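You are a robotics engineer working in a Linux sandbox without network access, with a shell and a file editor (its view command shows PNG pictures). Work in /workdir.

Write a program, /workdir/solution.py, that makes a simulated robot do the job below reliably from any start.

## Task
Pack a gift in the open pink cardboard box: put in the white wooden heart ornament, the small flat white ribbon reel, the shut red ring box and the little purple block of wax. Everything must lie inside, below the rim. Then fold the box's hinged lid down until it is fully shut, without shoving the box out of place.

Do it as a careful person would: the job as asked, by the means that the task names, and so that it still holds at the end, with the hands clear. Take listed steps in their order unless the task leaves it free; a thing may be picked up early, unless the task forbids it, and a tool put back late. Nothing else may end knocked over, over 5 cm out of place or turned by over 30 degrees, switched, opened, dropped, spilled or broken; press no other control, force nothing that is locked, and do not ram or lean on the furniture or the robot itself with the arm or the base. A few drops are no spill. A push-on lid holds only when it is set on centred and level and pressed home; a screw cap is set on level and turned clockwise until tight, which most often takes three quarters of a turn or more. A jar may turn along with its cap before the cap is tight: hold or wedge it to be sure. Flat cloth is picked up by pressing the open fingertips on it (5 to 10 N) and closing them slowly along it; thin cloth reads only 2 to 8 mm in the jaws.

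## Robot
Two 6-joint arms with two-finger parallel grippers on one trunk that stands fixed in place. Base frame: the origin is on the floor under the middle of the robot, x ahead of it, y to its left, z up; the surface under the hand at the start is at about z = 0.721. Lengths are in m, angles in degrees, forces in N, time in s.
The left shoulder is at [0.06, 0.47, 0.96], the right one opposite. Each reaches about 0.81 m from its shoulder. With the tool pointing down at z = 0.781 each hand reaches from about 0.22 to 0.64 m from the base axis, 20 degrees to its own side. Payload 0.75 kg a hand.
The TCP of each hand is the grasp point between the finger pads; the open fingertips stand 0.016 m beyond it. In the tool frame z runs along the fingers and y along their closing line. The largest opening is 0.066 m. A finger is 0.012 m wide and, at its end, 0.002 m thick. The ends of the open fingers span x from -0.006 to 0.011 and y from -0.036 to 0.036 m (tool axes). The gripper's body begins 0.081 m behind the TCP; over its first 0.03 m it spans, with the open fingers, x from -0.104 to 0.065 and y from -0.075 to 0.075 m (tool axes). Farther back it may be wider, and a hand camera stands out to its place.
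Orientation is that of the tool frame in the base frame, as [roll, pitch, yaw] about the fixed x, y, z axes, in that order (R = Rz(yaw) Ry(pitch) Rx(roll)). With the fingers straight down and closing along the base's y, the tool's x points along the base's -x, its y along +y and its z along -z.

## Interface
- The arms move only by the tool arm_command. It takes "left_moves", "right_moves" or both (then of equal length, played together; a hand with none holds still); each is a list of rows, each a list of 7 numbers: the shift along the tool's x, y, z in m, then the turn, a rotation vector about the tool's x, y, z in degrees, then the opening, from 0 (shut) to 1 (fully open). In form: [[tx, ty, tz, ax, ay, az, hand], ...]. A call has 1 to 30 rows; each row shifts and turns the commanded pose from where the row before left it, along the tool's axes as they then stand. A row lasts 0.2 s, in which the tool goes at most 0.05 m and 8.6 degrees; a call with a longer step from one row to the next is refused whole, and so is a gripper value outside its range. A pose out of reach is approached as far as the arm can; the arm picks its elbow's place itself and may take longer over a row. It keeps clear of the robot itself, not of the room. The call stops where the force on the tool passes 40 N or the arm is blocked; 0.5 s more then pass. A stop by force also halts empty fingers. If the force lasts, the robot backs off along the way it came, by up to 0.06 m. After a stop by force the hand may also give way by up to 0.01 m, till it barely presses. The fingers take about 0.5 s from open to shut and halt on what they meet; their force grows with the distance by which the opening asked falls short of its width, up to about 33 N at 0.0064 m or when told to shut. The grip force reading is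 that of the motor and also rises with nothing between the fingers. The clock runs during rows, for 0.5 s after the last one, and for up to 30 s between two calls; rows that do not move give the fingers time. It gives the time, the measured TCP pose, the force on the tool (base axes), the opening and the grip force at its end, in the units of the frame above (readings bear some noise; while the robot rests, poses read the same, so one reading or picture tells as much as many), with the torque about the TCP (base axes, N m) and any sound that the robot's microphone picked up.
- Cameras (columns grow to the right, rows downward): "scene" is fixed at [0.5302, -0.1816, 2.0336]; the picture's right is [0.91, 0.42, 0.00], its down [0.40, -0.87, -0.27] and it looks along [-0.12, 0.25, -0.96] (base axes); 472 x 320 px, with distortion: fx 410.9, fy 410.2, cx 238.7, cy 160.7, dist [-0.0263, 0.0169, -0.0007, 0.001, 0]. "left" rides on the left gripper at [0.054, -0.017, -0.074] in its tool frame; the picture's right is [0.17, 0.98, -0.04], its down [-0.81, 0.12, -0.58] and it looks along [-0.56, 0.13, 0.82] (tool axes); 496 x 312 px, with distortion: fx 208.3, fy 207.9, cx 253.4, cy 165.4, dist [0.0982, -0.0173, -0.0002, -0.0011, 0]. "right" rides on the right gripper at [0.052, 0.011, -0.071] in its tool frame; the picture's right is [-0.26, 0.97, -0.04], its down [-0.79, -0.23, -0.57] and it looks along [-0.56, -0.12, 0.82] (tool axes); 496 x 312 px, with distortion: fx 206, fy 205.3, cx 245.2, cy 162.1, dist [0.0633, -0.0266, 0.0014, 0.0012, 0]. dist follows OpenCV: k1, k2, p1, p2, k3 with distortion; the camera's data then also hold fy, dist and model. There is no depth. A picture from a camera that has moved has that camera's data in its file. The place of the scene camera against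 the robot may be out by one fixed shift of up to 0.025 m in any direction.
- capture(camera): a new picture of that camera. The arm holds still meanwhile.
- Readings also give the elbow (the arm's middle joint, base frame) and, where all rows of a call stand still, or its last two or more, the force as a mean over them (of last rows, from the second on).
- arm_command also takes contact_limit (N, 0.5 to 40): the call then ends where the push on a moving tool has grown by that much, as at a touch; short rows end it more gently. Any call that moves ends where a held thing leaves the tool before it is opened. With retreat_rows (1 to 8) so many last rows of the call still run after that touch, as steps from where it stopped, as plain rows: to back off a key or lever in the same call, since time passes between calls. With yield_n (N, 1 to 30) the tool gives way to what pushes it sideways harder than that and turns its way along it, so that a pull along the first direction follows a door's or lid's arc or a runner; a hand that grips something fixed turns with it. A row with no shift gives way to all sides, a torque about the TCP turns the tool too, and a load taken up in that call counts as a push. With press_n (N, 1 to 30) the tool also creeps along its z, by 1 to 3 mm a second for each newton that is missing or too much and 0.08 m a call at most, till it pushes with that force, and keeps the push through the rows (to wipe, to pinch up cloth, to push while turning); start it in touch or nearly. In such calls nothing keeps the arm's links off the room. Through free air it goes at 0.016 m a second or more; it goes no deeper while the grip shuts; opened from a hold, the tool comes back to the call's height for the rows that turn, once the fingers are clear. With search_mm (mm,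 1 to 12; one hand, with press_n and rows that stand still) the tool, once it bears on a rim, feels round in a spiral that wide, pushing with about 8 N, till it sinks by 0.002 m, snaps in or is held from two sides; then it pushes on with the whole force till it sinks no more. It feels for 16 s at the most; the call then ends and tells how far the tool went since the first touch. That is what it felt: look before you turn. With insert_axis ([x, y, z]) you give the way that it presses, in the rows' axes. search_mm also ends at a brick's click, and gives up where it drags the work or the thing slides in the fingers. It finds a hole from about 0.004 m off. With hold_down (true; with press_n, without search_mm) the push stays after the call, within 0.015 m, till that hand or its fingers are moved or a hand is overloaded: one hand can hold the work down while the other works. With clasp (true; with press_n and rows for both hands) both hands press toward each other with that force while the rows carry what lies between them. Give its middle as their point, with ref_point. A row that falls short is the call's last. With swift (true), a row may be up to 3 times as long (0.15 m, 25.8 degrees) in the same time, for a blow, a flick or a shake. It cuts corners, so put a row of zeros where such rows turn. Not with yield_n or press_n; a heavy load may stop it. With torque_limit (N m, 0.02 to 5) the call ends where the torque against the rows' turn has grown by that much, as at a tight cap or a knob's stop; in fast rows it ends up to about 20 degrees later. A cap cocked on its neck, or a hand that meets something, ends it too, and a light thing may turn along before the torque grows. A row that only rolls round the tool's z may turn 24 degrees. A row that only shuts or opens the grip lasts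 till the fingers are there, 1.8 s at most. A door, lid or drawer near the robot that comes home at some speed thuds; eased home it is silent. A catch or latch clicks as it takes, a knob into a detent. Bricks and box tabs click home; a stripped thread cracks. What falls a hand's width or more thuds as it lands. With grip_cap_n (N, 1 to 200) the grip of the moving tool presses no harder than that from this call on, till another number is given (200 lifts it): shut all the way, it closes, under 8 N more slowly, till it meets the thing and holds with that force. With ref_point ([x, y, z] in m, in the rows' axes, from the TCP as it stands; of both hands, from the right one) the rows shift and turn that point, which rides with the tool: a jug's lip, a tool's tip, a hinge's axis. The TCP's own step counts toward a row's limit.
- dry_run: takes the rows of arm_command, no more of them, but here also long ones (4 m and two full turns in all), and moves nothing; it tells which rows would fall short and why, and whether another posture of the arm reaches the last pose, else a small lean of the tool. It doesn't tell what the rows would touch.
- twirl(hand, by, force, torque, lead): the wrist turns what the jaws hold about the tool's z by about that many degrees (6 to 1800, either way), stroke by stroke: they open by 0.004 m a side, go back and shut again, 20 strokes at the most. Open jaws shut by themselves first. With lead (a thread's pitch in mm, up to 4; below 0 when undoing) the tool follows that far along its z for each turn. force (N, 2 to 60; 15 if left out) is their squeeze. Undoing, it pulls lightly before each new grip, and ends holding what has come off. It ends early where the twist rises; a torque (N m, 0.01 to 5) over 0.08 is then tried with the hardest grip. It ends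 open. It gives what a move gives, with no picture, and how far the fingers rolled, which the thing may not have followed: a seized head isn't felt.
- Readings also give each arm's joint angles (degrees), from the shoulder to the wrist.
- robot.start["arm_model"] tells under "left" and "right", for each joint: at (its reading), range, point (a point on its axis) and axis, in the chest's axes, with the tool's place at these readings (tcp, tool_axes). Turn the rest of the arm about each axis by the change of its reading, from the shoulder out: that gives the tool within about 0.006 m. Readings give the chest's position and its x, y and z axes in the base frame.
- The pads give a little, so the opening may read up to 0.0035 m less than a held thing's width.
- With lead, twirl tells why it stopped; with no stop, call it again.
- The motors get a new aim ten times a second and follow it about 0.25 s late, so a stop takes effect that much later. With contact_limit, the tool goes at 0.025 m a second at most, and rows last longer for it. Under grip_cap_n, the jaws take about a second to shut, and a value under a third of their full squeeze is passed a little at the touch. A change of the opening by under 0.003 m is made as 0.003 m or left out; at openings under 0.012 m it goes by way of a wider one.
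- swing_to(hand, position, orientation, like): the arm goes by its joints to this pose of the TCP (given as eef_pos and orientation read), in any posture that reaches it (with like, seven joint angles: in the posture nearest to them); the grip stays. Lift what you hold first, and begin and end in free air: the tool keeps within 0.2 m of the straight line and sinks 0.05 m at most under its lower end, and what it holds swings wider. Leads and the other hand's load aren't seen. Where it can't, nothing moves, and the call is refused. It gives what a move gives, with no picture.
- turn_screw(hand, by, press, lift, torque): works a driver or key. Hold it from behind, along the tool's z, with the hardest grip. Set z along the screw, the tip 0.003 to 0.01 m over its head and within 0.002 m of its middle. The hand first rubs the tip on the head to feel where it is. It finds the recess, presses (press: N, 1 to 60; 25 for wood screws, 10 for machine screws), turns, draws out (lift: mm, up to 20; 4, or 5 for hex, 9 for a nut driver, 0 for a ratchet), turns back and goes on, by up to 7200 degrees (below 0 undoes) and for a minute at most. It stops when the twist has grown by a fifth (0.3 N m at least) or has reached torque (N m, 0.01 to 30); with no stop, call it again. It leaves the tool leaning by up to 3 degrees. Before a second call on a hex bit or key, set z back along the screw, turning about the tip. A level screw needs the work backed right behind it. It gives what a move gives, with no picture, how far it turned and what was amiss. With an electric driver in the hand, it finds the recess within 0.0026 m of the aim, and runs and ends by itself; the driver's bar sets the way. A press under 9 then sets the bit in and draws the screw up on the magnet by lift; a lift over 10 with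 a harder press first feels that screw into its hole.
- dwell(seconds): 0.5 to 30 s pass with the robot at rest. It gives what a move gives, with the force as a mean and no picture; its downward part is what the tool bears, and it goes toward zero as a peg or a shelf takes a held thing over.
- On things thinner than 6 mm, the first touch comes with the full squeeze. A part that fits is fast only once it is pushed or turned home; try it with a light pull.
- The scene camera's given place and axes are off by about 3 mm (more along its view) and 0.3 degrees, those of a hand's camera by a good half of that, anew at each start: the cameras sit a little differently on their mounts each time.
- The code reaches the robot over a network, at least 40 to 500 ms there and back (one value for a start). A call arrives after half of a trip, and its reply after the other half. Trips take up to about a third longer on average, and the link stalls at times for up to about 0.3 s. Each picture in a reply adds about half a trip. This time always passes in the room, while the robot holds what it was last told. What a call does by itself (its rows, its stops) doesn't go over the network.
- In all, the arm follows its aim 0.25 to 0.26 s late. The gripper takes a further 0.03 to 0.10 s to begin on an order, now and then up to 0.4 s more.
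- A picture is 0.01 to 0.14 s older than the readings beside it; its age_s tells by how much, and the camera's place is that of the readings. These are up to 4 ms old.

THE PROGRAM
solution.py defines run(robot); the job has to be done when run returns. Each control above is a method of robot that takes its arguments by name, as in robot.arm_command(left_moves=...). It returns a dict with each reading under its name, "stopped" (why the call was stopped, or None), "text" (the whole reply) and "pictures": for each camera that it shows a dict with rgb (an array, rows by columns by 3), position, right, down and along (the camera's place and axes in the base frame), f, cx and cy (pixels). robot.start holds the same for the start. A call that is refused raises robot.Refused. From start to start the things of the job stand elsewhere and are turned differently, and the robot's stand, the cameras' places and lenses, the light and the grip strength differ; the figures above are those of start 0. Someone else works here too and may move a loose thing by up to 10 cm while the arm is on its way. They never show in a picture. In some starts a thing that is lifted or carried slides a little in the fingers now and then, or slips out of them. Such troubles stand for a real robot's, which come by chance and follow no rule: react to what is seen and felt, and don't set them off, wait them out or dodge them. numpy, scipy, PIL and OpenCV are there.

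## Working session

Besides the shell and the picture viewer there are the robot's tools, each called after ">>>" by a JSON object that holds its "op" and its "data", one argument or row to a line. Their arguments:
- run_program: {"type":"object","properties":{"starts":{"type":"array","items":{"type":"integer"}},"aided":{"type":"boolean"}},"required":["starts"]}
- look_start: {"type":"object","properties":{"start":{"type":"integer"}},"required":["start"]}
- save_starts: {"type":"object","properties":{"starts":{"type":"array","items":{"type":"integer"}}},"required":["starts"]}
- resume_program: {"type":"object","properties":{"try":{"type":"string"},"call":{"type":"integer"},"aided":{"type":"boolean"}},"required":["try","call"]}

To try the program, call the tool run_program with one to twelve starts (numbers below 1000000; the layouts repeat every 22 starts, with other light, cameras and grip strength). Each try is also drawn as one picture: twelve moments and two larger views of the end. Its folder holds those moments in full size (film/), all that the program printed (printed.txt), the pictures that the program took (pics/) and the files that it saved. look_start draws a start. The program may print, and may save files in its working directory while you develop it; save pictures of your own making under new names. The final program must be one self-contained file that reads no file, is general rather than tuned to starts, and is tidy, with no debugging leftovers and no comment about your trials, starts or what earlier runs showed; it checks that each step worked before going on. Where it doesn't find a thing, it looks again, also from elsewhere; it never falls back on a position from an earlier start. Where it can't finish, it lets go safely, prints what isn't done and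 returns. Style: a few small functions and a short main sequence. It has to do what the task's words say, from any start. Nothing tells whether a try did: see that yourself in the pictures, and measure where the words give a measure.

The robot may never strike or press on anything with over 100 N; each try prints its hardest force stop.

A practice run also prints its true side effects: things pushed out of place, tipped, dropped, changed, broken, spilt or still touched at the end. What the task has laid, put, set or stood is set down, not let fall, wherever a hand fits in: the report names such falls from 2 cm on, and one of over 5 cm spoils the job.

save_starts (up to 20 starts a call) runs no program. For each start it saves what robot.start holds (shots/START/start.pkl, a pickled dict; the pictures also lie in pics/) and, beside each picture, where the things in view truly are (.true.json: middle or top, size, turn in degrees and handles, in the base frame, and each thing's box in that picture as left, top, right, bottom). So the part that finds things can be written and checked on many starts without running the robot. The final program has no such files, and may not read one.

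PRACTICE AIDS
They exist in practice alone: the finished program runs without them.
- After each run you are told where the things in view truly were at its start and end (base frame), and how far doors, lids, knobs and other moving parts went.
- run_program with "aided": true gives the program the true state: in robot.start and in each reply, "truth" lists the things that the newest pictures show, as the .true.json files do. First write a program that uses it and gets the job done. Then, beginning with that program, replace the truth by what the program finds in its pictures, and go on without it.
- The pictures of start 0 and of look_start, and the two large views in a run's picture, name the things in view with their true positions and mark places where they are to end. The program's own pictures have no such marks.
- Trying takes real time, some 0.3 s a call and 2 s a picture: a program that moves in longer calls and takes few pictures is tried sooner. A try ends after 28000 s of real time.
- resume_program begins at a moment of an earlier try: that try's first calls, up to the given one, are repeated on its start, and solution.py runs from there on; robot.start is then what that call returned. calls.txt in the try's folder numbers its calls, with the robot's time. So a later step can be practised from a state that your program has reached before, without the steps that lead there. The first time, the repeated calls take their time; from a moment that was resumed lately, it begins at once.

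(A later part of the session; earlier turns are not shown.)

```bash
cd /workdir && cat src/a_kin.py src/b_world.py
```

```text
"""Pack four gifts in the pink box and fold its lid shut.

All places are in the base frame. Lengths are in m and angles in radians.
"""
from collections import namedtuple
from copy import copy

import cv2
import numpy as np
from scipy import ndimage
from scipy.spatial import ConvexHull
from scipy.spatial.transform import Rotation

DEG = np.pi / 180
UP = np.array([0.0, 0.0, 1.0])
RNG = np.random.default_rng(0)


class Trouble(Exception):
    """A step did not work out."""


# ---------------------------------------------------------------- geometry

def turn(axis, angle):
    """Rotation matrices about the x, y or z axis (0, 1, 2)."""
    angle = np.asarray(angle, float)
    j, k = (axis + 1) % 3, (axis + 2) % 3
    R = np.zeros(angle.shape + (3, 3))
    R[..., axis, axis] = 1
    R[..., j, j] = R[..., k, k] = np.cos(angle)
    R[..., k, j] = np.sin(angle)
    R[..., j, k] = -np.sin(angle)
    return R


def frame(R=np.eye(3), p=(0, 0, 0)):
    """4 x 4 poses from rotations and positions."""
    p = np.asarray(p, float)
    T = np.zeros(np.broadcast_shapes(R.shape[:-2], p.shape[:-1]) + (4, 4))
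    T[..., :3, :3], T[..., :3, 3], T[..., 3, 3] = R, p, 1
    return T


def shifted(T, offset):
    return frame(T[..., :3, :3], T[..., :3, 3] + offset)


def rigid(T):
    """A body's frame without its scale."""
    return frame(T[:3, :3] / norm(T[:3, 0]), T[:3, 3])


def apply(T, points):
    return points @ T[..., :3, :3].swapaxes(-1, -2) + T[..., None, :3, 3]


def grid(*values):
    """Every combination of the values, one to a row."""
    return np.stack(np.meshgrid(*values, indexing="ij"), -1).reshape(-1, len(values)).astype(float)


def norm(v):
    return np.linalg.norm(v, axis=-1)


def distance(points, block):
    """How far points lie from a cuboid, given by its frame and its lowest and highest corner."""
    T, low, high = block
    out = np.abs(apply(np.linalg.inv(T), points) - (low + high) / 2) - (high - low) / 2
    return np.sqrt(np.einsum("...i,...i", *[np.maximum(out, 0)] * 2))


def chunked(function, rows, size):
    """A function of many rows, worked out a few at a time to save memory."""
    return np.concatenate([function(part) for part in np.array_split(rows, len(rows) // size + 1)])


# ---------------------------------------------------------------- the arms' kinematics

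SHOULDER = {"left": np.array([0.06, 0.47, 0.96]), "right": np.array([0.06, -0.47, 0.96])}
UPPER_ARM, FOREARM, HAND, CRANK = np.hypot(0.3, 0.05955), 0.3, 0.1997, np.arctan2(0.05955, 0.3)
FLANGE, FULL = turn(1, 90 * DEG), 0.066
STAND = (np.eye(4), np.array([-0.3, -0.61, 0.76]), np.array([0.18, 0.61, 0.845]))


def forward(side, q):
    """The tool's pose for joint angles [waist, shoulder, elbow, roll, wrist, spin]."""
    fore = turn(2, q[..., 0]) @ turn(1, q[..., 1] + q[..., 2] - 90 * DEG)
    R = fore @ turn(0, q[..., 3]) @ turn(1, q[..., 4]) @ turn(0, q[..., 5]) @ FLANGE
    return frame(R, elbow(side, q) + FOREARM * fore[..., 0] + HAND * R[..., 2])


def elbow(side, q):
    return SHOULDER[side] + UPPER_ARM * (turn(2, q[..., 0]) @ turn(1, q[..., 1] + CRANK))[..., 2]


def inverse(side, T):
    """Joint angles for tool poses; a pose out of reach gives a straight elbow."""
    wrist = T[..., :3, 3] - HAND * T[..., :3, 2] - SHOULDER[side]
    d = norm(wrist)
    waist = np.arctan2(wrist[..., 1], wrist[..., 0])
    lift = np.arccos(np.clip((UPPER_ARM ** 2 + d ** 2 - FOREARM ** 2) / (2 * UPPER_ARM * d), -1, 1))
    bend = np.arccos(np.clip((d ** 2 - UPPER_ARM ** 2 - FOREARM ** 2) / (2 * UPPER_ARM * FOREARM), -1, 1))
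    shoulder = np.arccos(wrist[..., 2] / d) - lift - CRANK
    fore = turn(2, waist) @ turn(1, shoulder + bend + CRANK - 90 * DEG)
    M = fore.swapaxes(-1, -2) @ T[..., :3, :3] @ FLANGE.T
    return np.stack([waist, shoulder, bend + CRANK, np.arctan2(M[..., 1, 0], -M[..., 2, 0]),
                     np.arccos(np.clip(M[..., 0, 0], -1, 1)), np.arctan2(M[..., 0, 1], M[..., 0, 2])], -1)


def read_pose(reply, side):
    R = Rotation.from_euler("xyz", reply[side + "_orientation"], degrees=True).as_matrix()
    return frame(R, reply[side + "_eef_pos"])


# ---------------------------------------------------------------- the things and what is known of them

GIFTS = ("heart", "reel", "ring box", "wax")
SIZE = {"heart": np.array([0.094, 0.022, 0.083]), "reel": np.array([0.056, 0.056, 0.014]),
        "ring box": np.array([0.048, 0.048, 0.035]), "wax": np.array([0.024, 0.024, 0.014])}
LENGTH, WIDTH, HEIGHT, CARD, FLAP = 0.29, 0.18, 0.095, 0.003, 0.03
HINGE = np.array([-LENGTH / 2, 0, HEIGHT + 0.001])
Edges = namedtuple("Edges", "middle along one other clear")
Lie = namedtuple("Lie", "name frame height period sides grip level")


def cuboid(low, high):
    return grid(*zip(low, high))


def rounded(size, corner, bevel):
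    """Corners of a block that stands on z = 0, with rounded upright edges and bevelled rims."""
    a = (np.arange(16) + 0.5) * np.pi / 8
    ray = np.c_[np.cos(a), np.sin(a)]
    layers = (bevel, 0), (0.3 * bevel, 0.3 * bevel), (0, bevel)
    return np.vstack([np.c_[np.sign(ray) * (size[:2] / 2 - corner) + ray * (corner - inset), np.full(16, z)]
                      for inset, rise in layers for z in (rise, size[2] - rise)])


def heart_solids():
    half = [(0, 66), (6, 75), (13, 81), (23, 83), (34, 80), (43, 71), (47, 58), (42, 42), (33, 28), (14, 8), (0, 8)]
    lobes = [np.array([(sign * x, y, z) for x, z in half for y in (-9.5, 9.5)]) / 1000 for sign in (-1, 1)]
    return lobes + [cuboid((-0.025, -0.011, 0), (0.025, 0.011, 0.008))]


def fingertips():
    """The last 36 mm of the fully open fingers, in the tool frame."""
    tip, root = grid((-0.001, 0.0094), (0.033, 0.0336), (0.016,)), grid((-0.0073, 0.017), (0.033, 0.0476), (-0.02,))
    return [np.vstack([tip, root]) * (1, sign, 1) for sign in (-1, 1)]


def clear_ways(point, hulls):
    """For each direction in a cube of 11 x 11 x 11, whether a ray from the point misses the convex hulls."""
    ways, clear = grid(*[range(-5, 6)] * 3), np.ones(11 ** 3, bool)
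    for faces in hulls:
        rate = ways @ faces[:, :3].T + 1e-9
        t = -(faces @ np.r_[point, 1] + 0.001) / rate
        clear &= np.where(rate < 0, t, 0).max(1) >= np.where(rate > 0, t, np.inf).min(1)
    return clear.reshape(11, 11, 11)


def edges_of(solids, step):
    """Short pieces of the edges of convex solids, each with the normals of its two faces and from where it shows."""
    rows, hulls = [], [ConvexHull(corners) for corners in solids]
    for hull in hulls:
        others = [h.equations for h in hulls if h is not hull]
        for (i, k), j in np.ndenumerate(hull.neighbors):
            one, other = hull.equations[[i, j], :3]
            if i < j and one @ other < 0.9999:
                a, b = hull.points[np.delete(hull.simplices[i], k)]
                n = int(np.ceil(norm(b - a) / step))
                along = (b - a) / n * np.sign(np.cross(one, other) @ (b - a))
                rows += [(p, along, one, other, clear_ways(p, others)) for p in a + np.outer((np.arange(n) + 0.5) / n, b - a)
                         if all(max(faces @ np.r_[p, 1]) > 1e-4 for faces in others)]
    return Edges(*map(np.array, zip(*rows)))


# Each body as cuboids (lowest and highest corner) for clearance, and as convex solids for its outline.
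BLOCKS = {"box": [((-LENGTH / 2, y, 0), (LENGTH / 2, y + CARD, HEIGHT)) for y in (-WIDTH / 2, WIDTH / 2 - CARD)] +
                 [((x, -WIDTH / 2, 0), (x + CARD, WIDTH / 2, HEIGHT)) for x in (-LENGTH / 2, LENGTH / 2 - CARD)],
          "lid": [((0, -WIDTH / 2, 0), (LENGTH + CARD, WIDTH / 2, CARD)),
                  ((LENGTH, -WIDTH / 2, -FLAP), (LENGTH + CARD, WIDTH / 2, 0))],
          "heart": [((-0.046, -0.01, 0), (0.046, 0.01, 0.083))],
          "reel": [((-0.028, -0.015, 0), (0.028, 0.015, 0.014)), ((-0.015, -0.028, 0), (0.015, 0.028, 0.014))],
          "ring box": [((-0.024, -0.024, 0), (0.024, 0.024, 0.035))], "wax": [((-0.012, -0.012, 0), (0.012, 0.012, 0.014))]}
SOLIDS = {"box": [cuboid((-LENGTH / 2, -WIDTH / 2, 0), (LENGTH / 2, WIDTH / 2, HEIGHT))],
          "lid": [cuboid(*block) for block in BLOCKS["lid"]], "heart": heart_solids(),
          "reel": [rounded(SIZE["reel"], 0.028, 0)], "ring box": [rounded(SIZE["ring box"], 0.006, 0.004)],
          "wax": [rounded(SIZE["wax"], 0.004, 0.003)], "fingers": fingertips()}
EDGES = {name: edges_of(solids, {"box": 0.012, "lid": 0.012, "fingers": 0.004}.get(name, 0.008)) for name, solids in SOLIDS.items()}


def lying(name, R, period, sides=0, grip=0.0, level=0.0):
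    """A way for a body to lie, turned by R. It looks the same after a turn by the period (in degrees), and can be
    gripped from so many sides, across this width, this far above its own foot."""
    corners = np.vstack(SOLIDS[name]) @ R.T
    low, high = corners.min(0), corners.max(0)
    return Lie(name, frame(R, -np.r_[(low + high)[:2] / 2, low[2]]), high[2] - low[2], period * DEG, sides, grip, level)


# The usual way comes first. A heart that has rolled onto a lobe has no grips of its own, for it is stood up again.
LEVEL, TIPPED = np.eye(3), turn(0, 90 * DEG)
LIES = {name: [lying(name, *way) for way in ways] for name, ways in {
    "box": [(LEVEL, 360)],
    "heart": [(LEVEL, 180, 2, 0.019, 0.049), (turn(2, 90 * DEG) @ TIPPED, 360, 2, 0.05, 0.004),
              (TIPPED @ TIPPED, 180, 2, 0.022, 0.006), (turn(1, 66 * DEG), 360)],
    "reel": [(LEVEL, 0, 24, 0.056, 0.007), (TIPPED, 180, 2, 0.014, 0.007)],
    "ring box": [(LEVEL, 90, 4, 0.048, 0.013), (TIPPED, 180, 2, 0.035, 0.0175)],
    "wax": [(LEVEL, 90, 4, 0.024, 0.007), (TIPPED, 180, 2, 0.014, 0.007)]}.items()}

# The unknowns, each with how far it may be off at first. A camera has a turn and a shift, an arm the offsets of
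# its joints (their mean, and as they are now), and a body x, y, yaw and the log of its scale.
DOUBT = {"table": [0.006], "lid": [4 * DEG], "scene camera": [0.005] * 3 + [0.012] * 3,
         **{side + " camera": [0.003] * 3 + [0.0012] * 3 for side in SHOULDER},
         **{side + " mean": np.array([1.2, 0.6, 0.6, 2.5, 1.6, 2.5]) * DEG for side in SHOULDER},
         **{side: np.array([0.12, 0.1, 0.15, 0.3, 0.3, 0.35]) * DEG for side in SHOULDER},
         **{name: [0.015, 0.015, 8 * DEG, 0.015] for name in ("box",) + GIFTS}}
ROUGHLY, NEARLY = [0.03, 0.03, 6 * DEG], [0.005, 0.005, 4 * DEG]
SLOT = {name: np.arange(end - len(doubt), end)
        for (name, doubt), end in zip(DOUBT.items(), np.cumsum([len(d) for d in DOUBT.values()]))}


CELL, CORNER, CELLS, LEVELS, TALLEST = 0.01, np.array([0.1, -0.75]), (95, 150), 41, 26


def cell(points):
    """Indices into the map of the table."""
    index = np.clip(np.rint((points[..., :2] - CORNER) / CELL).astype(int), 0, np.array(CELLS) - 1)
    return index[..., 0], index[..., 1]


class World:
    """The estimate of the things' places and of the cameras' and joints' errors, with its covariance."""

    def __init__(self):
        self.cov = np.diag(np.concatenate(list(DOUBT.values())) ** 2)
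        self.x = np.zeros(len(self.cov))
        self.x[SLOT["table"]], self.x[SLOT["lid"]] = 0.721, 101 * DEG
        self.known, self.packed, self.fallen = [], [], frozenset()
        self.lie = {name: lies[0] for name, lies in LIES.items()}
        # The distance to the nearest clutter, the share of the top that is not bare, and the table's corner: none mapped yet.
        self.room = np.broadcast_to(np.maximum(np.arange(LEVELS) - TALLEST, 0) * CELL, CELLS + (LEVELS,))
        self.litter, self.corner = np.ones(CELLS), frame(p=(-9, -9, 0))
        self.postures = {side: np.inf for side in SHOULDER}

    @property
    def table(self):
        return self.x[SLOT["table"][0]]

    @property
    def lid(self):
        return self.x[SLOT["lid"][0]]

    def with_lid(self, angle):
        """A copy in which the lid stands at this angle."""
        other = copy(self)
        other.x = np.where(np.arange(len(self.x)) == SLOT["lid"][0], angle, self.x)
        return other

    def pose(self, name, x=None):
        """A body's frame, scaled to its size; x may hold many trial estimates."""
        x = self.x if x is None else x
        if name == "lid":
            return self.pose("box", x) @ frame(turn(1, -x[..., SLOT["lid"][0]]), HINGE)
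        px, py, yaw, scale = np.moveaxis(x[..., SLOT[name]], -1, 0)
        z = x[..., SLOT["table"][0]] + CARD * (name in self.packed)
        return frame(turn(2, yaw) * np.exp(scale)[..., None, None], np.stack([px, py, z], -1)) @ self.lie[name].frame

    def spot(self, name):
        """A body's x, y and yaw."""
        return self.x[SLOT[name][:3]]

    def handling(self, name):
        """The way of lying for which a gift is gripped, and in which it is set down."""
        return self.lie[name] if self.lie[name].sides else LIES[name][0]

    def loosen(self, part, doubt):
        """Allow for a change of this size in the first few unknowns of a part."""
        slot = SLOT[part][:len(doubt)]
        self.cov[slot, slot] += np.square(doubt)

    def drift(self, side, q):
        """Allow for the change of an arm's offsets about their mean, now that it has come to this posture."""
        kept, now = np.exp(-0.02 - abs(q - self.postures[side]).max() / (90 * DEG)), SLOT[side]
        F = np.eye(len(self.x))
        F[now, now], F[now, SLOT[side + " mean"]] = kept, 1 - kept
        self.x, self.cov, self.postures = F @ self.x, F @ self.cov @ F.T, {**self.postures, side: q}
        self.loosen(side, DOUBT[side] * np.sqrt(1 - kept ** 2))

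    def reset(self, part, values, doubt):
        """Begin the estimate of the first few unknowns of a part anew."""
        slot = SLOT[part][:len(doubt)]
        self.x[slot], self.cov[slot, :], self.cov[:, slot] = values, 0, 0
        self.loosen(part, doubt)

    def put(self, lie, spot, doubt):
        """Take a body to lie in this way at this x, y, yaw now. What is packed goes along with the box."""
        name, before = lie.name, self.spot(lie.name)
        self.reset(name, spot, doubt)
        self.forget(name)
        self.known, self.lie = self.known + [name], {**self.lie, name: lie}
        if name == "box":
            self.known += ["lid"] * ("lid" not in self.known)
            for gift in self.packed:
                self.put(self.lie[gift], spot + turn(2, spot[2] - before[2]) @ (self.spot(gift) - before), NEARLY)
        elif self.in_box(spot[None])[0]:
            self.packed.append(name)

    def forget(self, name):
        self.known, self.packed = ([n for n in names if n != name] for names in (self.known, self.packed))

    def inland(self, points):
        """How far inside the table's edges these places lie."""
        return ((points[..., :2] - self.corner[:2, 3]) @ self.corner[:2, :2]).min(-1)

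    def in_box(self, points):
        return (np.abs(apply(np.linalg.inv(self.pose("box")), points)[:, :2]) < (LENGTH / 2, WIDTH / 2)).all(1)

    def blocks(self, without=(), x=None):
        """Every known body as cuboids: a frame, and the lowest and highest corner in it."""
        return [(self.pose(name, x), *np.array(block)) for name in self.known if name not in without for block in BLOCKS[name]]
```

```bash
cd /workdir && cat src/d_plan.py src/e_path.py
```

```text
# ---------------------------------------------------------------- planning

LIMITS = np.array([(-120, -90, 25, -115, 14, -168), (120, 68.5, 165, 115, 121, 168)]) * DEG
SOFTNESS = np.array([5, 1, 7, 12, 5, 5]) * DEG
HOME = {side: np.array([sign * 5, -30, 92, 0, 108, 0]) * DEG for side, sign in (("left", 1), ("right", -1))}
DOWN = np.diag([-1.0, 1.0, -1.0])
PAD = np.array([0.004, 0.0, 0.016])
RISE, LET_GO, POINT, RELAY = 0.125, 0.012, 0.0005, 1.0
TILTS = np.array([0, 10, 20, 30, 40, 48, -10, -20, -30, -40]) * DEG
Stop = namedtuple("Stop", "cost index pose away")
Placing = namedtuple("Placing", "cost side tilt grasp spot pick")
Transfer = namedtuple("Transfer", "cost side lie grasp pick place")


def opening_for(lie, play=0.022):
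    return min(FULL, lie.grip + play)


def hand_spheres(side, opening, load=()):
    """Rows of x, y, z, radius in the tool frame; the fingers and the points of the load come first."""
    finger = ((0.004, 0.001, 0.011, 0.006), (0.004, 0.004, -0.002, 0.009), (0.004, 0.007, -0.018, 0.012),
              (0.004, 0.01, -0.036, 0.017), (-0.008, 0.014, -0.058, 0.017), (0.016, 0.014, -0.058, 0.017))
    camera = -0.015 if side == "left" else 0.015
    rows = [(*point, POINT) for point in load]
    rows += [(x, sign * (opening / 2 + y), z, r) for x, y, z, r in finger for sign in (-1, 1)]
    rows += [(x, y, -0.094, 0.014) for x in (-0.013, 0.013) for y in np.linspace(-0.063, 0.063, 6)]
    rows += [(0.052, camera, -0.074, 0.016), (0.038, camera, -0.09, 0.014), (-0.055, 0, -0.115, 0.025), (-0.085, 0, -0.115, 0.03)]
    return np.array(rows + [(0, 0, z, 0.038) for z in (-0.125, -0.16, -0.2)])


def load_points(lie, grasp):
    """A sparse outline of a held gift, in the tool frame."""
    points = EDGES[lie.name].middle
    _, first = np.unique(np.floor(points / 0.024 + 0.5), axis=0, return_index=True)
    return apply(np.linalg.inv(grasp), np.vstack([points[first], extremes(lie)]))


def extremes(lie):
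    """The corners of a gift that stand out farthest to the sides."""
    corners = np.vstack(SOLIDS[lie.name])
    return corners[np.unique(np.argmax(apply(lie.frame, corners) @ turn(2, np.arange(8) * np.pi / 4)[..., 0].T, 0))]


def arm_spheres(side, q, spheres):
    T, bend = forward(side, q), elbow(side, q)[..., None, :]
    wrist = (T[..., :3, 3] - HAND * T[..., :3, 2])[..., None, :]
    links = [bend + (wrist - bend) * np.linspace(0, 0.85, 6)[:, None], bend + (SHOULDER[side] - bend) * 0.3]
    return np.concatenate([apply(T, spheres[:, :3])] + links, -2), np.r_[spheres[:, 3], np.full(7, 0.04)]


def touching(gap, scale):
    """A cost that is near 0 with room to spare, 1 at a touch and far more beyond it."""
    return np.exp(-gap / scale) + 20 * (gap < 0.001)


def slack(name, radii):
    """How far the hand's spheres may nudge a packed gift; the points of its load may not."""
    return {"reel": 0.005, "ring box": 0.003, "wax": 0.005}.get(name, 0) * (radii > POINT)


def hazard(world, centres, radii, without=(), wide=False):
    """The cost of how near sets of spheres come to the table, the robot's stand, the known bodies and the clutter.
    A wide berth also keeps out of the box."""
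    above, scale = centres[..., 2] - world.table, 0.012 if wide else 0.005
    gap = np.minimum(above + 0.03 * (radii < 0.0125), distance(centres, STAND))
    for name in set(world.known) - set(without):
        for block in [SOLIDS[name][0][[0, -1]]] if wide and name == "box" else BLOCKS[name]:
            gap = np.minimum(gap, distance(centres, (world.pose(name), *np.array(block))) + slack(name, radii) * (name in world.packed))
    room = world.room[(*cell(centres), np.clip(np.rint(above / CELL).astype(int), 0, LEVELS - 1))]
    return touching((gap - radii).min(-1), scale) + 0.5 * np.exp(-(room - radii).min(-1) / (scale + 0.007))


def strain(q):
    """The cost of postures near the joints' limits."""
    margin = np.minimum(q - LIMITS[0], LIMITS[1] - q) / SOFTNESS
    cost = 0.4 * np.exp(-np.maximum(margin, 0)).sum(-1) + 0.01 * (q[..., 3] ** 2 + q[..., 5] ** 2)
    return np.where(margin.min(-1) > 0, cost, np.inf)


def pose_costs(world, side, poses, spheres, without=(), extra=0.0, wide=False):
    q = inverse(side, poses)
    cost = strain(q) + extra
    cost[cost < 5] += chunked(lambda part: hazard(world, *arm_spheres(side, part, spheres), without, wide), q[cost < 5], 500)
    return cost


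def best_stop(world, side, poses, spheres, without, extra, lift=0.0, taken=()):
    """The safest of many low tool poses, with a straight way up from it that follows a first lift, stays over the table
    and sweeps the points that are taken along into nothing."""
    cost, best = pose_costs(world, side, poses, spheres, without, extra), Stop(np.inf, 0, None, None)
    for part in np.array_split(np.argsort(cost), len(cost) // 60 + 1)[:20]:
        if cost[part[0]] + 0.1 > min(best.cost, 5):
            break
        ways = UP + (-poses[part, :3, 2] - UP)[:, None] * np.array([0, 0.5, 1])[:, None]
        ways *= RISE / ways[..., 2:]
        rises = lift * UP + ways[:, :, None] * np.linspace(0.1, 1, 7)[:, None]
        line = shifted(poses[part, None, None], rises)
        along = pose_costs(world, side, line, spheres, without)
        if len(taken):
            sweep = hazard(world, taken + rises[..., None, :], np.full(len(taken), POINT), without)
            along += np.maximum(sweep - sweep[:, :1], 0)
        overhang = np.exp(-np.maximum(world.inland(line[:, :, -1, :3, 3]), 0) / 0.06)
        total = cost[part, None] + 0.5 * along.max(2) + 0.3 * (along[..., -1] + overhang) + np.array([0, 0.01, 0.02])
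        i, way = np.unravel_index(np.argmin(total), total.shape)
        if total[i, way] < best.cost:
            best = Stop(total[i, way], part[i], poses[part[i]], ways[i, way])
    return best


def grasps(lie, tilt, lean=0.0):
    """Tool poses in a gift's own frame: tilted about the closing line, and leant out of the faces' plane."""
    R = turn(2, np.arange(lie.sides) * 2 * np.pi / lie.sides) @ turn(0, lean) @ turn(1, -tilt) @ DOWN
    depth = (0.005 - 0.0055 * abs(np.sin(tilt))) / np.cos(tilt)
    return np.linalg.inv(lie.frame) @ frame(R, apply(lie.frame, lie.level * UP) + R[:, :, 2] * depth - R @ PAD)


def tilt_cost(tilt):
    return 0.15 * tilt ** 2


def best_pick(world, side, lie, tilt):
    leans = np.array([0, -10, 10, -20, 20] if lie is LIES["heart"][0] else [0]) * DEG
    options = np.concatenate([grasps(lie, tilt, lean) for lean in leans])
    gift, extra = rigid(world.pose(lie.name)), np.repeat(8 * leans ** 2, lie.sides) + tilt_cost(tilt)
    stop = best_stop(world, side, gift @ options, hand_spheres(side, opening_for(lie)), [lie.name], extra,
                     taken=load_points(lie, np.linalg.inv(gift)))
    return stop, grasps(lie, tilt)[stop.index % lie.sides]


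def sag(lie):
    """How far a gift may slide down in the fingers and still be held."""
    return lie.height - lie.frame[2] @ (0, 0, lie.level, 1)


def carrying(side, lie, grasp, slid=0.0):
    return hand_spheres(side, opening_for(lie, LET_GO), load_points(lie, shifted(grasp, slid * lie.frame[2, :3])))


def box_spots(world, lie):
    """Poses for a gift in the box, some a little over its floor, with the cost of that."""
    drops = (0,) if lie.height > 1.2 * lie.grip else (0, 0.007, 0.014)
    x, y, yaw, drop = grid(np.linspace(-0.12, 0.12, 21), np.linspace(-0.06, 0.06, 11), np.arange(24) * 15 * DEG, drops).T
    local = frame(turn(2, yaw), np.c_[x, y, CARD + drop]) @ lie.frame
    fits = (np.abs(apply(local, extremes(lie))[..., :2]) < np.array([LENGTH, WIDTH]) / 2 - CARD - 0.007).all((1, 2))
    return rigid(world.pose("box")) @ local[fits], 2000 * drop[fits] ** 2


def placings(world, lie, relay):
    """The cheapest ways to have a gift in either hand and set it in the box, spread over the box's floor."""
    spots, extra = box_spots(world, lie)
    found = []
    for side in SHOULDER:
        for tilt in TILTS:
            pick, grasp = best_pick(world, side, lie, tilt)
            getting = min(pick.cost, relay + tilt_cost(tilt) + 0.3 * (tilt < 0))
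            if getting < 4:
                cost = pose_costs(world, side, spots @ grasp, carrying(side, lie, grasp), [lie.name], extra + getting)
                found += [Placing(cost[i], side, tilt, grasp, spots[i], pick if getting == pick.cost else None)
                          for i in np.argsort(cost)[:400] if cost[i] < 10]
    kinds = {}
    for p in sorted(found, key=lambda p: p.cost):
        heading = np.arctan2(*(p.spot @ p.grasp)[:2, 1]) % np.pi
        kinds.setdefault((*np.rint(p.spot[:2, 3] / 0.012), p.side, int(heading / (np.pi / 6))), p)
    return list(kinds.values())[:300]


def crowding(name, placed, later, placings):
    """For each way to place a gift and each way to place a later one: how much the first is in the way."""
    spheres = {}
    for p in placings:
        spheres.setdefault((p.side, p.tilt), carrying(p.side, later, p.grasp))
    points = np.array([apply(p.spot @ p.grasp, spheres[p.side, p.tilt][:, :3]) for p in placings])
    radii = spheres[p.side, p.tilt][:, 3] - slack(name, spheres[p.side, p.tilt][:, 3])
    gap = np.array([np.min([distance(points, (p.spot, *np.array(block))) - radii for block in BLOCKS[name]], (0, 2)) for p in placed])
    return touching(gap, 0.005)


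def best_placings(world, lies, relay):
    """How to place the first of these gifts so that there is room for the others, too: one way to a grip, the best first."""
    options = [placings(world, lie, RELAY if i else relay) for i, lie in enumerate(lies)]
    chosen, total = np.zeros((1, 0), int), np.zeros(1)
    for k, (lie, ways) in enumerate(zip(lies, options)):
        if not ways:
            break
        cost = total[:, None] + [p.cost for p in ways]
        for j in range(k):
            cost = cost + crowding(lies[j].name, options[j], lie, ways)[chosen[:, j]]
        before, way = np.unravel_index(np.argsort(cost, None)[:8000], cost.shape)
        chosen, total = np.c_[chosen[before], way], cost[before, way]
    grips = {}
    for way in (options[0][i] for i in chosen[:, :1].ravel()):
        grips.setdefault((way.side, way.tilt), way)
    return list(grips.values())


def table_spots(world, lie):
    """Poses for a gift on free table, with the cost of being near its edge, other things or litter."""
    xy = grid(np.arange(0.2, 0.8, 0.02), np.arange(-0.4, 0.4, 0.02))
    points = np.c_[xy, np.full(len(xy), world.table + 0.01)]
    free = np.min([world.inland(xy), world.room[(*cell(xy), 1)]] +
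                  [distance(points, block) for block in world.blocks([lie.name])], 0) - SIZE[lie.name][0] / 2
    keep = (free > 0.012) & ~world.in_box(points)
    spots = frame(turn(2, np.arange(24) * 15 * DEG), points[keep, None] - 0.01 * UP) @ lie.frame
    return spots.reshape(-1, 4, 4), np.repeat((0.5 * np.exp(-free / 0.02) + world.litter[cell(xy)])[keep], 24)


def relay_spots(world, lie, side, tilt):
    """Poses on free table from which this arm could take a gift at this tilt, and what that would cost."""
    spots, extra = table_spots(world, lie)
    options = grasps(lie, tilt)[:None if lie.period else 1]
    cost = pose_costs(world, side, spots[:, None] @ options, hand_spheres(side, opening_for(lie)), [lie.name]).min(1)
    return spots, extra + (cost if lie.period else np.repeat(cost.reshape(-1, 24).min(1), 24))


def transfer(world, lie, way):
    """A move of a gift toward this placing: into the box, or to where the placing arm can take it."""
    if way.pick is not None:
        nudges = RNG.normal(size=(200, 3)) * (0.003, 0.003, 4 * DEG) * (np.arange(200) > 0)[:, None]
        spots = frame(turn(2, nudges[:, 2]) @ way.spot[:3, :3], way.spot[:3, 3] + nudges * (1, 1, 0))
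        extra, choices = 15 * norm(nudges[:, :2]), [(way.side, way.pick, way.grasp)]
    else:
        spots, extra = relay_spots(world, lie, way.side, way.tilt)
        choices = [(side, *best_pick(world, side, lie, tilt)) for side in SHOULDER for tilt in TILTS]
    best = None
    for side, pick, grasp in sorted(choices, key=lambda choice: choice[1].cost):
        if len(spots) and pick.cost < (best.cost if best else 10):
            place = best_stop(world, side, spots @ grasp, carrying(side, lie, grasp), [lie.name], extra, sag(lie))
            if pick.cost + place.cost < (best.cost if best else 10):
                best = Transfer(pick.cost + place.cost, side, lie, grasp, pick, place)
    return best


def plan_transfer(world, names, relay):
    """The next move of the first of these gifts, or None if there is no safe one."""
    lies, plans = [world.handling(name) for name in names], []
    for way in best_placings(world, lies, relay):
        plans += filter(None, [transfer(world, lies[0], way)])
        if plans and plans[-1].cost < 1.5:
            break
    return min(plans, key=lambda plan: plan.cost, default=None)


def route(world, side, start, goal, spheres, laden):
    """A smooth path of postures that keeps clear of everything, and keeps a load level, low and over free table."""
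    t = np.linspace(0, 1, 101)[:, None]
    curve = np.hstack([(1 - t) ** 3, 3 * t * (1 - t) ** 2, 3 * t ** 2 * (1 - t), t ** 3])

    def cost(controls):
        q = curve[2::3] @ controls
        poses, risk = forward(side, q), hazard(world, *arm_spheres(side, q, spheres), world.packed, True) + np.minimum(strain(q), 100)
        tcp, height = poses[..., :3, 3], poses[..., 2, 3] - world.table
        if laden:
            astray = np.minimum(world.inland(tcp), world.room[(*cell(tcp), 1)]) < 0.03
            manner = 2 * height + 0.4 * astray + 2 * (1 - poses[..., 2, :3] @ forward(side, goal)[2, :3])
        else:
            manner = 4 * np.maximum(0.3 - height, 0) * norm(tcp[:, -1] - tcp[:, 0])[:, None]
        length = 0.3 * norm(np.diff(tcp, axis=1)) + 0.05 * norm(np.diff(q, axis=1))
        return risk.max(1) + (risk + manner).mean(1) + length.sum(1)

    even = np.linspace(start, goal, 4)
    folded = np.c_[np.array([start, start, goal, goal])[:, 0], np.tile(HOME[side][1:5], (4, 1)), even[:, 5]]
    folds = np.linspace(0, 1.3, 6)
    trials = even + grid([0], folds, folds, [0])[..., None] * (folded - even)
    for width in (25, 15, 12, 9, 6, 4):
        best = trials[np.argsort(chunked(cost, trials, 15))[:4]]
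        nudges = RNG.normal(size=(4, 20, 4, 6)) * width * DEG * np.array([0, 1, 1, 0])[:, None]
        trials = np.r_[best, (best[:, None] + nudges).reshape(-1, 4, 6)]
    path = curve @ trials[np.argmin(chunked(cost, trials, 15))]
    risk = hazard(world, *arm_spheres(side, path, spheres), world.packed, True)
    DEBUG("route", risk[0], risk.max(), risk[-1])
    return path if risk.max() < max(risk[0], risk[-1], 0.5) + 0.2 else None


def in_sight(world, view, camera, points, reach, without=()):
    """0 to 1: how well a picture like this view would show each point from this pose of its camera."""
    shown = view.at(view.open, view.pixels(apply(np.linalg.inv(camera), points))) > 0
    shown &= first_hit(camera[:3, 3], points, world.blocks(without)) > 0.98
    return shown * np.minimum(reach / norm(points - camera[:3, 3]), 1) ** 2


def viewpoint(world, view, start, points, worth, reach, without=()):
    """A safe posture from which a hand's camera sees as much of the points' worth as it can, from about this far."""
    side, count = view.camera, 4000
    spin, slant, roll, aside, pitch = RNG.uniform((-180, 0, -180, -25, -27), (180, 50, 180, 25, -5), (count, 5)).T * DEG
    R = turn(2, spin) @ turn(0, np.pi + slant) @ turn(2, roll)
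    aims = points[RNG.choice(len(points), count, p=worth / worth.sum())]
    cameras = frame(R @ turn(1, aside) @ turn(0, pitch), aims - R[:, :, 2] * reach * RNG.uniform(0.8, 1.3, (count, 1)))
    poses = cameras @ np.linalg.inv(view.mount)
    q = inverse(side, poses)
    cost = pose_costs(world, side, poses, hand_spheres(side, FULL), extra=0.03 * norm(q - start), wide=True)
    best = [i for i in np.argsort(cost)[:250] if cost[i] < 0.5]
    if not best:
        return start
    seen = np.array([in_sight(world, view, cameras[i], points, reach, without) @ worth for i in best])
    return q[best[np.argmin(cost[best] - seen / max(seen.max(), 1e-9))]]


TIP, TIP_RADIUS, RUN_UP = np.array([0.004, 0, 0.011]), 0.006, 11 * DEG
# The least and the most for a way to push the lid: how far out on the open lid, what share less per radian of its turn, how far
# aside, the tool's yaw, tilt and spin, the share of the turn that it follows, and how far per radian it hooks round the edge.
WAYS = np.array([(0.12, 0.06, -0.079, -3.6, 0, -3.6, 0, -0.03), (0.275, 0.25, 0.079, 3.6, 100 * DEG, 3.6, 0.8, 0.04)])


def on_lid(world, angles, ways, gap=0.0):
    """Tool poses with the shut fingers behind the lid."""
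    out, slide, aside, yaw, tilt, spin, along, hook = np.moveaxis(ways, -1, 0)
    box, rest = rigid(world.pose("box")), np.minimum(angles, world.lid)
    behind = CARD + TIP_RADIUS + gap + np.maximum(hook, 0) * rest
    spot = np.stack(np.broadcast_arrays(out * (1 - slide * (world.lid - rest)), aside, behind), -1)
    tip = apply(box @ frame(turn(1, -angles), HINGE), spot[..., None, :])[..., 0, :]
    R = box[:3, :3] @ turn(1, -along * angles) @ turn(2, yaw) @ turn(1, tilt) @ turn(2, spin) @ DOWN
    return frame(R, tip - R @ TIP)


def stroke_costs(world, side, ways, angles):
    """For each way and each of the lid's angles from the third on: the cost of pushing it that far and no farther."""
    out, _, aside, _, tilt, _, _, hook = ways.T
    cost = 5 * (0.275 - out) + abs(aside) + (aside / 0.09) ** 8 + 0.05 * tilt + 25 * np.maximum(hook, 0)
    before, costs = inverse(side, on_lid(world, angles[0], ways)), []
    for angle in angles:
        q = inverse(side, shifted(on_lid(world, angle, ways), -0.015 * UP))
        hopeless, before = (abs(q - before).max(1) > 40 * DEG) | (cost > 6), q
        cost = cost + 2 / len(angles) * pose_costs(world.with_lid(min(angle, world.lid)), side, on_lid(world, angle, ways, 0.012),
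                                                   hand_spheres(side, 0)[4:], (), np.where(hopeless, np.inf, strain(q)), True)
        costs.append(cost + 2 * angle + 10 * (cost > 2.5))
    return np.array(costs[2:]).T


def plan_stroke(world, end):
    """The arm and the way that push the lid farthest toward this angle, and the lid's angles from first to last."""
    angles, strokes = np.r_[world.lid + RUN_UP, np.linspace(world.lid, end, int(abs(world.lid - end) / (9 * DEG)) + 2)], []
    for side in SHOULDER:
        ways = RNG.uniform(*WAYS, (40000, 8))
        for width in (0.1, 0.07, 0.04, 0.03):
            best = ways[np.argsort(stroke_costs(world, side, ways, angles).min(1))[:40]]
            nudges = RNG.normal(size=(40, 40, 8)) * width * (WAYS[1] - WAYS[0])
            ways = np.r_[best, np.clip(best[:, None] + nudges, *WAYS).reshape(-1, 8)]
        costs = stroke_costs(world, side, ways, angles)
        way, last = np.unravel_index(np.argmin(costs), costs.shape)
        strokes.append((costs[way, last], side, ways[way], angles[:last + 3]))
    cost, *stroke = min(strokes, key=lambda stroke: stroke[0])
    DEBUG("stroke cost", cost)
    if cost > 10:
        raise Trouble("no way to reach the lid")
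    return stroke
```

```bash
cd /workdir && cat src/f_arm.py; cat tools/lib.py; cat tools/ed.py; cat tools/build.sh; ls runs 2>/dev/null | tail -30; ls
```

```text
# ---------------------------------------------------------------- moving

# How far each joint stays off its command after turning down and after turning up, until it has been measured.
LAG = np.array([(0.2, 2.1, 0.8, 0.3, 0.2, 0.25), (-0.2, -0.4, -0.35, -0.3, -0.2, -0.25)]) * DEG
STRAIGHT = 50 * DEG
SQUEEZE = {"heart": 30, "reel": 15, "ring box": 22, "wax": 15}


def leverage(side, q):
    """Factors on the joints' lag: that of the shoulder grows with how far out the hand is."""
    T = forward(side, q)
    out = norm((T[..., :3, 3] - T[..., :3, 2] * HAND / 2 - SHOULDER[side])[..., :2])
    return np.where(np.arange(6) == 1, (out[..., None] + 0.03) / 0.5, 1)


def paced(side, path, pace):
    """Postures along a path, one to a row, easing in and out; at a pace of 1 the rows are nearly as long as is allowed."""
    poses = forward(side, path)
    steps = np.linalg.inv(poses[:-1]) @ poses[1:]
    effort = np.maximum(norm(steps[:, :3, 3]) / 0.04, Rotation.from_matrix(steps[:, :3, :3]).magnitude() / (7 * DEG))
    effort = np.r_[0, np.cumsum(effort + 1e-9)]
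    count = int(effort[-1] / pace) + 3
    speed = np.minimum(np.minimum(np.arange(count) + 1, count - np.arange(count)) / 3, 1)
    marks = np.r_[np.cumsum(speed) / speed.sum(), 1] * effort[-1]
    return np.array([np.interp(marks, effort, joint) for joint in path.T]).T


class Camera:
    """Takes pictures, and balances their colours by the first few, which show much of the table."""

    def __init__(self, robot, world, name):
        self.robot, self.world, self.name, self.whites, self.mount = robot, world, name, [], None
        if name in SHOULDER:
            picture = robot.start["pictures"][name]
            self.mount = np.linalg.inv(read_pose(robot.start, name)) @ camera_pose(picture)
            self.sample = View(picture, white_point(picture["rgb"]), name, self.mount, FULL)

    def view(self, opening=FULL):
        picture = self.robot.capture(camera=self.name)["pictures"][self.name]
        self.whites.append(white_point(picture["rgb"]) if len(self.whites) < 4 else np.median(self.whites[:4], 0))
        view = View(picture, self.whites[-1], self.name, self.mount, opening)
        view.fitted = view.pose(self.world.x)
        return view


class Arm:
    """Moves an arm to true postures: its commands allow for the joints' offsets and lead them by their lag."""

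    def __init__(self, robot, world, side):
        self.robot, self.world, self.side, self.camera = robot, world, side, Camera(robot, world, side)
        self.reply, self.lag, self.opening = robot.start, LAG.copy(), FULL
        self.held = self.grasp = self.exit = None
        self.aim = forward(side, self.q - LAG.mean(0) * leverage(side, self.q))

    @property
    def q(self):
        return inverse(self.side, read_pose(self.reply, self.side)) + self.world.x[SLOT[self.side]]

    @property
    def pose(self):
        return forward(self.side, self.q)

    @property
    def width(self):
        return self.reply[self.side + "_grip_width"]

    @property
    def spheres(self):
        return carrying(self.side, self.held, self.grasp, sag(self.held)) if self.held else hand_spheres(self.side, self.opening)

    def send(self, aims, **options):
        """Command these tool poses, one to a row."""
        for part in np.split(aims, range(30, len(aims), 30)):
            steps = np.linalg.inv(np.r_[[self.aim], part[:-1]]) @ part
            turns = Rotation.from_matrix(steps[:, :3, :3]).as_rotvec(degrees=True)
            rows = np.c_[steps[:, :3, 3], turns, np.full(len(part), self.opening / FULL)]
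            self.reply = self.robot.arm_command(**{self.side + "_moves": rows.tolist()}, **options)
            self.aim = part[-1]
            if self.reply["stopped"]:
                self.aim = read_pose(self.reply, self.side)
            if self.held and (self.width < 0.008 or "left the tool" in str(self.reply["stopped"])):
                lost, self.held = self.held.name, None
                self.world.fallen |= {lost}
                raise Trouble(f"the {lost} slipped out of the fingers")
            if self.reply["stopped"]:
                raise Trouble(self.reply["stopped"])

    def follow(self, path, pace=1.0, stalls=6):
        """Go along a dense path of postures, and learn the lag from where the arm comes to rest.
        With the elbow nearly straight the joints' friction alone can read as a stop by force; then go on, more slowly."""
        offset, lever = self.world.x[SLOT[self.side]], leverage(self.side, path)
        commands, last, heading = [inverse(self.side, self.aim)], path[0], np.full(6, -1)
        lag = path[0] - offset - commands[0]
        for q, factor in zip(path[1:], lever[1:]):
            moved = abs(q - last) > 0.06 * DEG
            heading, last = np.where(moved, q > last, heading), np.where(moved, q, last)
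            lag = np.where(moved, self.lag[heading, range(6)] * factor, lag)
            commands.append(q - offset - lag)
        try:
            self.send(forward(self.side, paced(self.side, np.array(commands), pace)))
        except Trouble as trouble:
            if "force" not in str(trouble) or self.q[2] > STRAIGHT or not stalls:
                raise
            return self.follow(np.r_[[self.q], path[np.argmin(norm(path - self.q)):]], min(pace, 0.4), stalls - 1)
        surprise = np.clip((self.q - path[-1]) / np.maximum(lever[-1], 0.7), -0.7 * DEG, 0.7 * DEG) * (heading >= 0)
        self.lag += surprise * np.where(heading == np.arange(2)[:, None], 1, 0.4)

    def line(self, goal, pace=0.4):
        """Go straight to a tool pose."""
        start, t = self.pose, np.linspace(0, 1, 41)[:, None]
        swing = Rotation.from_matrix(start[:3, :3].T @ goal[:3, :3]).as_rotvec()
        R = start[:3, :3] @ Rotation.from_rotvec(t * swing).as_matrix()
        self.follow(inverse(self.side, frame(R, start[:3, 3] + t * (goal[:3, 3] - start[:3, 3]))), pace)

    def settle(self, goal, within, tries=3):
        """Creep up on a tool pose. Gives how far off the tool stays."""
        for _ in range(tries):
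            if norm(self.pose[:3, 3] - goal[:3, 3]) > within:
                self.line(goal, 0.18)
        return norm(self.pose[:3, 3] - goal[:3, 3])

    def lower(self, goal, height):
        """Sink from this height over a tool pose toward it in short steps, until something bears the hand."""
        for rest in np.linspace(height, 0, int(height / 0.012) + 2)[1:]:
            self.line(shifted(goal, rest * UP), 0.25)
            DEBUG("lower", rest * 1e3, (self.pose - goal)[:3, 3] * 1e3, self.reply[self.side + "_force"])
            if self.pose[2, 3] - goal[2, 3] > rest + 0.007:
                return

    def travel(self, goal):
        """Go to a posture by a free route."""
        for _ in range(4):
            path = route(self.world, self.side, self.q, goal, self.spheres, bool(self.held))
            if path is not None:
                return self.follow(path, 0.7 if self.held else 1)
        raise Trouble(f"no free route for the {self.side} arm")

    def fingers(self, opening, squeeze=15):
        self.opening = opening
        self.send(np.tile(self.aim, (5, 1, 1)), grip_cap_n=squeeze)

    def back_out(self):
        """Leave a tight place by the way that led into it."""
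        if self.exit is not None:
            self.line(self.exit)
        self.exit = None

    def park(self):
        self.back_out()
        if abs(self.q - HOME[self.side]).max() > 12 * DEG:
            self.travel(HOME[self.side])
        if self.opening < FULL:
            self.fingers(FULL)

    def look(self):
        """Correct the estimate by a picture from the hand. Gives the view and how well each body in it matched."""
        view = self.camera.view(self.width)
        for corners in SOLIDS[self.held.name] if self.held else ():
            view.blank(apply(np.linalg.inv(self.grasp @ view.mount), corners + 0.2 * (corners - corners.mean(0))), view.open)
        return view, observe(self.world, view)

    def look_at(self, points, worth, reach, without=()):
        """Look from where the most of the points' worth is in sight. What has been seen is worth less afterwards."""
        self.travel(viewpoint(self.world, self.camera.sample, self.q, points, worth, reach, without))
        view, matches = self.look()
        worth *= 1 - 0.8 * in_sight(self.world, view, view.fitted, points, reach, without)
        return view, matches


class Crew:
    """The arms, the scene camera and what they have found out."""

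    def __init__(self, robot):
        self.robot, self.world, self.doubted = robot, World(), np.inf
        self.scene, self.arms = Camera(robot, self.world, "scene"), [Arm(robot, self.world, side) for side in SHOULDER]

    def arm(self, side):
        """This arm, once the other one is out of its way."""
        other, arm = sorted(self.arms, key=lambda arm: arm.side == side)
        other.park()
        return arm

    def overview(self):
        """The scene camera's view, without what the arms hide."""
        view = self.scene.view()
        for arm in self.arms:
            centres, radii = arm_spheres(arm.side, arm.q, arm.spheres)
            for centre, radius in zip(apply(np.linalg.inv(view.fitted), centres), radii):
                view.blank(cuboid(centre - radius, centre + radius), view.open, 7)
        return view

    def nearest(self, name):
        return self.arm(min(SHOULDER, key=lambda side: norm((SHOULDER[side] - self.world.spot(name))[:2])))


import sys,glob,pickle,os,time; sys.path.insert(0,'/workdir/tools')
from common import load,truth,layout
for f in sorted(glob.glob('/workdir/src/[a-z]_*.py')): exec(compile(open(f).read(),f,'exec'))
np.set_printoptions(precision=2,suppress=True,linewidth=220)
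TRUE={'heart':'heart ornament','reel':'ribbon reel','ring box':'ring box','wax':'wax melt'}
def true_world(th,tight=True):
    w=World();b=th['shoe box'];l=th['shoe box lid']
    w.x[SLOT['table']]=b['foot_top_z'][0];w.x[SLOT['lid']]=l['now']*DEG
    f=np.array(b['centre'])-l['pivot'];yaw=(b['yaw']+90)*DEG
    if np.cos(yaw)*f[0]+np.sin(yaw)*f[1]<0: yaw+=np.pi
    w.x[SLOT['box']]=[*b['centre'][:2],yaw,0];w.known=['box','lid']
    for n,t in TRUE.items():
        if t in th: w.x[SLOT[n]]=[*th[t]['centre'][:2],th[t]['yaw']*DEG,0];w.known.append(n)
    if tight:
        d=np.diag(w.cov).copy()
        for n in('box',)+GIFTS: d[SLOT[n]]=np.array([4e-4,4e-4,.3*DEG,.003])**2
        d[SLOT['table']]=4e-4**2;d[SLOT['lid']]=(.2*DEG)**2;w.cov=np.diag(d)
    return w
def draw(w,view,names,x=None,z=2,col=(0,255,0),im=None):
    x=w.x if x is None else x
    if im is None:
        im=np.clip(view.rgb[:,:,::-1]*190*(.6+.4*view.open[...,None]),0,255).astype(np.uint8);im=cv2.resize(im,None,fx=z,fy=z,interpolation=cv2.INTER_CUBIC)
    for n in names:
        l,inw,_=visible(w,view,n,x)
        for u,d in zip(project(w,view,n,l,x),inw):
            c=tuple(int(k) for k in (u+.5)*z*16-8);cv2.circle(im,c,12,col,-1,cv2.LINE_AA,4)
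    return im
def sheet(ims,cols,out='/workdir/view/a.png'):
    H=max(i.shape[0] for i in ims);W=max(i.shape[1] for i in ims);M=np.zeros(((len(ims)+cols-1)//cols*H,cols*W,3),np.uint8)
    for k,i in enumerate(ims): M[k//cols*H:k//cols*H+i.shape[0],k%cols*W:k%cols*W+i.shape[1]]=i
    cv2.imwrite(out,M)
def label(im,t): cv2.putText(im,str(t),(5,20),0,.6,(0,255,255),2);return im
def logged(run,tags=None):
    s=int(run.split('start')[1]);log=pickle.load(open(f'/workdir/runs/{run}/log.pkl','rb'));st=load(s);out=[]
    for c in SHOULDER:
        mount=np.linalg.inv(read_pose(st,c))@camera_pose(st['pictures'][c])
        es=[(i,tag,r['pictures'][c]) for i,(tag,cc,r) in enumerate(log) if cc==c and (tags is None or tag in tags)]
        if not es: continue
        white=np.median([white_point(p['rgb']) for _,_,p in es],0)
        for i,tag,p in es:
            v=View(p,white,c,mount,log[i-1][2][c+'_grip_width']);v.tag=tag;v.move=log[i-2][2];out.append(v)
    return s,out
def readlog(run): return pickle.load(open(f'/workdir/runs/{run}/log.pkl','rb'))
def moves(run):
    log=readlog(run);aim={s:read_pose(log[0][2],s) for s in SHOULDER}
    for i,(name,kw,r) in enumerate(log):
        if name!='arm_command': continue
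        side='left' if 'left_moves' in kw else 'right';A=[aim[side]]
        for row in kw[side+'_moves']: A.append(A[-1]@frame(Rotation.from_rotvec(row[3:6],degrees=True).as_matrix(),row[:3]))
        aim[side]=read_pose(r,side) if r['stopped'] else A[-1]
        yield i,side,np.array(A),r
def logviews(run):
    """views as the program saw them: list of (index, View)"""
    log=readlog(run);st=log[0][2];wh={};out=[];last=st
    for i,(name,kw,r) in enumerate(log):
        if name=='arm_command': last=r
        if name!='capture': continue
        c=kw['camera'];p=r['pictures'][c];W=wh.setdefault(c,[])
        W.append(white_point(p['rgb']) if len(W)<4 else np.median(W[:4],0))
        mount=np.linalg.inv(read_pose(st,c))@camera_pose(st['pictures'][c]) if c!='scene' else None
        v=View(p,W[-1],c,mount,last[c+'_grip_width'] if c!='scene' else 0);v.i=i;v.width=last.get(c+'_grip_width');out.append(v)
        for k in SHOULDER if c=='scene' else ():
            cs,rs=arm_spheres(k,inverse(k,read_pose(last,k)),hand_spheres(k,last[k+'_grip_width']))
            for a,b in zip(apply(np.linalg.inv(v.fitted),cs),rs): v.blank(cuboid(a-b,a+b),v.open,7)
    return out
def run_truth(run):
    s=int(run.split('start')[1]);return true_world(layout(s))
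def err(w,tw,n):
    e=w.x[SLOT[n]]-tw.x[SLOT[n]];per={'box':2*np.pi,'heart':np.pi,'reel':1e-9}.get(n,np.pi/2)
    return f'{e[0]*1e3:4.1f} {e[1]*1e3:4.1f} {((e[2]+per/2)%per-per/2)/DEG:4.1f}'

def DEBUG(*a): pass
def restore(d):
    w=World();w.__dict__.update(pickle.loads(pickle.dumps(d)));w.lie={n:next(l for l in LIES[n] if np.allclose(l.frame[:3,:3],t[1][:3,:3])) for n,t in w.lie.items()};return w
def world_at(run,i,first=None):
    """the program's world after view i, with the clutter mapped from the views first..i; and these views"""
    seen={s[0]:s for s in pickle.load(open(f'/workdir/runs/{run}/seen.pkl','rb'))}
    w=restore(seen[max(k for k in seen if k<=i)][2]);vs=[]
    if first is not None:
        vs=[v for v in logviews(run) if first[0]<=v.i<=first[1] and v.i in seen]
        for v in vs: v.fitted=v.pose(restore(seen[v.i][2]).x);observe(copy(restore(seen[vs[-1].i][2])),v)
        w0=restore(seen[min(k for k in seen if k>first[1])][1]);map_table(w0,vs);map_clutter(w0,vs);w.room=w0.room;w.litter=w0.litter;w.corner=w0.corner
    return w,vs
def edit(p,*pairs):
    s=open(p).read()
    for a,b in zip(pairs[::2],pairs[1::2]):
        assert s.count(a)==1,(p,a,s.count(a))
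        s=s.replace(a,b)
    open(p,'w').write(s)
def between(p,a,b,new):
    s=open(p).read();i=s.index(a);j=s.index(b,i+1) if b else len(s);open(p,'w').write(s[:i]+new+s[j:])
A,B,C,D,E,F,G=['/workdir/src/'+n+'.py' for n in('a_kin','b_world','c_see','d_plan','e_path','f_arm','g_task')]
#!/bin/bash
cd /workdir; cat src/[a-z]_*.py dev/spy.py > solution.py; python3 -c "import solution"; rm -rf __pycache__
020_start3
021_start14
021_start19
021_start21
021_start28
021_start34
021_start36
fake_start0
fake_start1
fake_start10
fake_start11
fake_start12
fake_start13
fake_start14
fake_start15
fake_start16
fake_start17
fake_start18
fake_start19
fake_start2
fake_start20
fake_start21
fake_start3
fake_start4
fake_start5
fake_start6
fake_start7
fake_start8
fake_start9
fakex_start3
dev
exp
pics
runs
shots
solution.py
src
start0
tools
view
```

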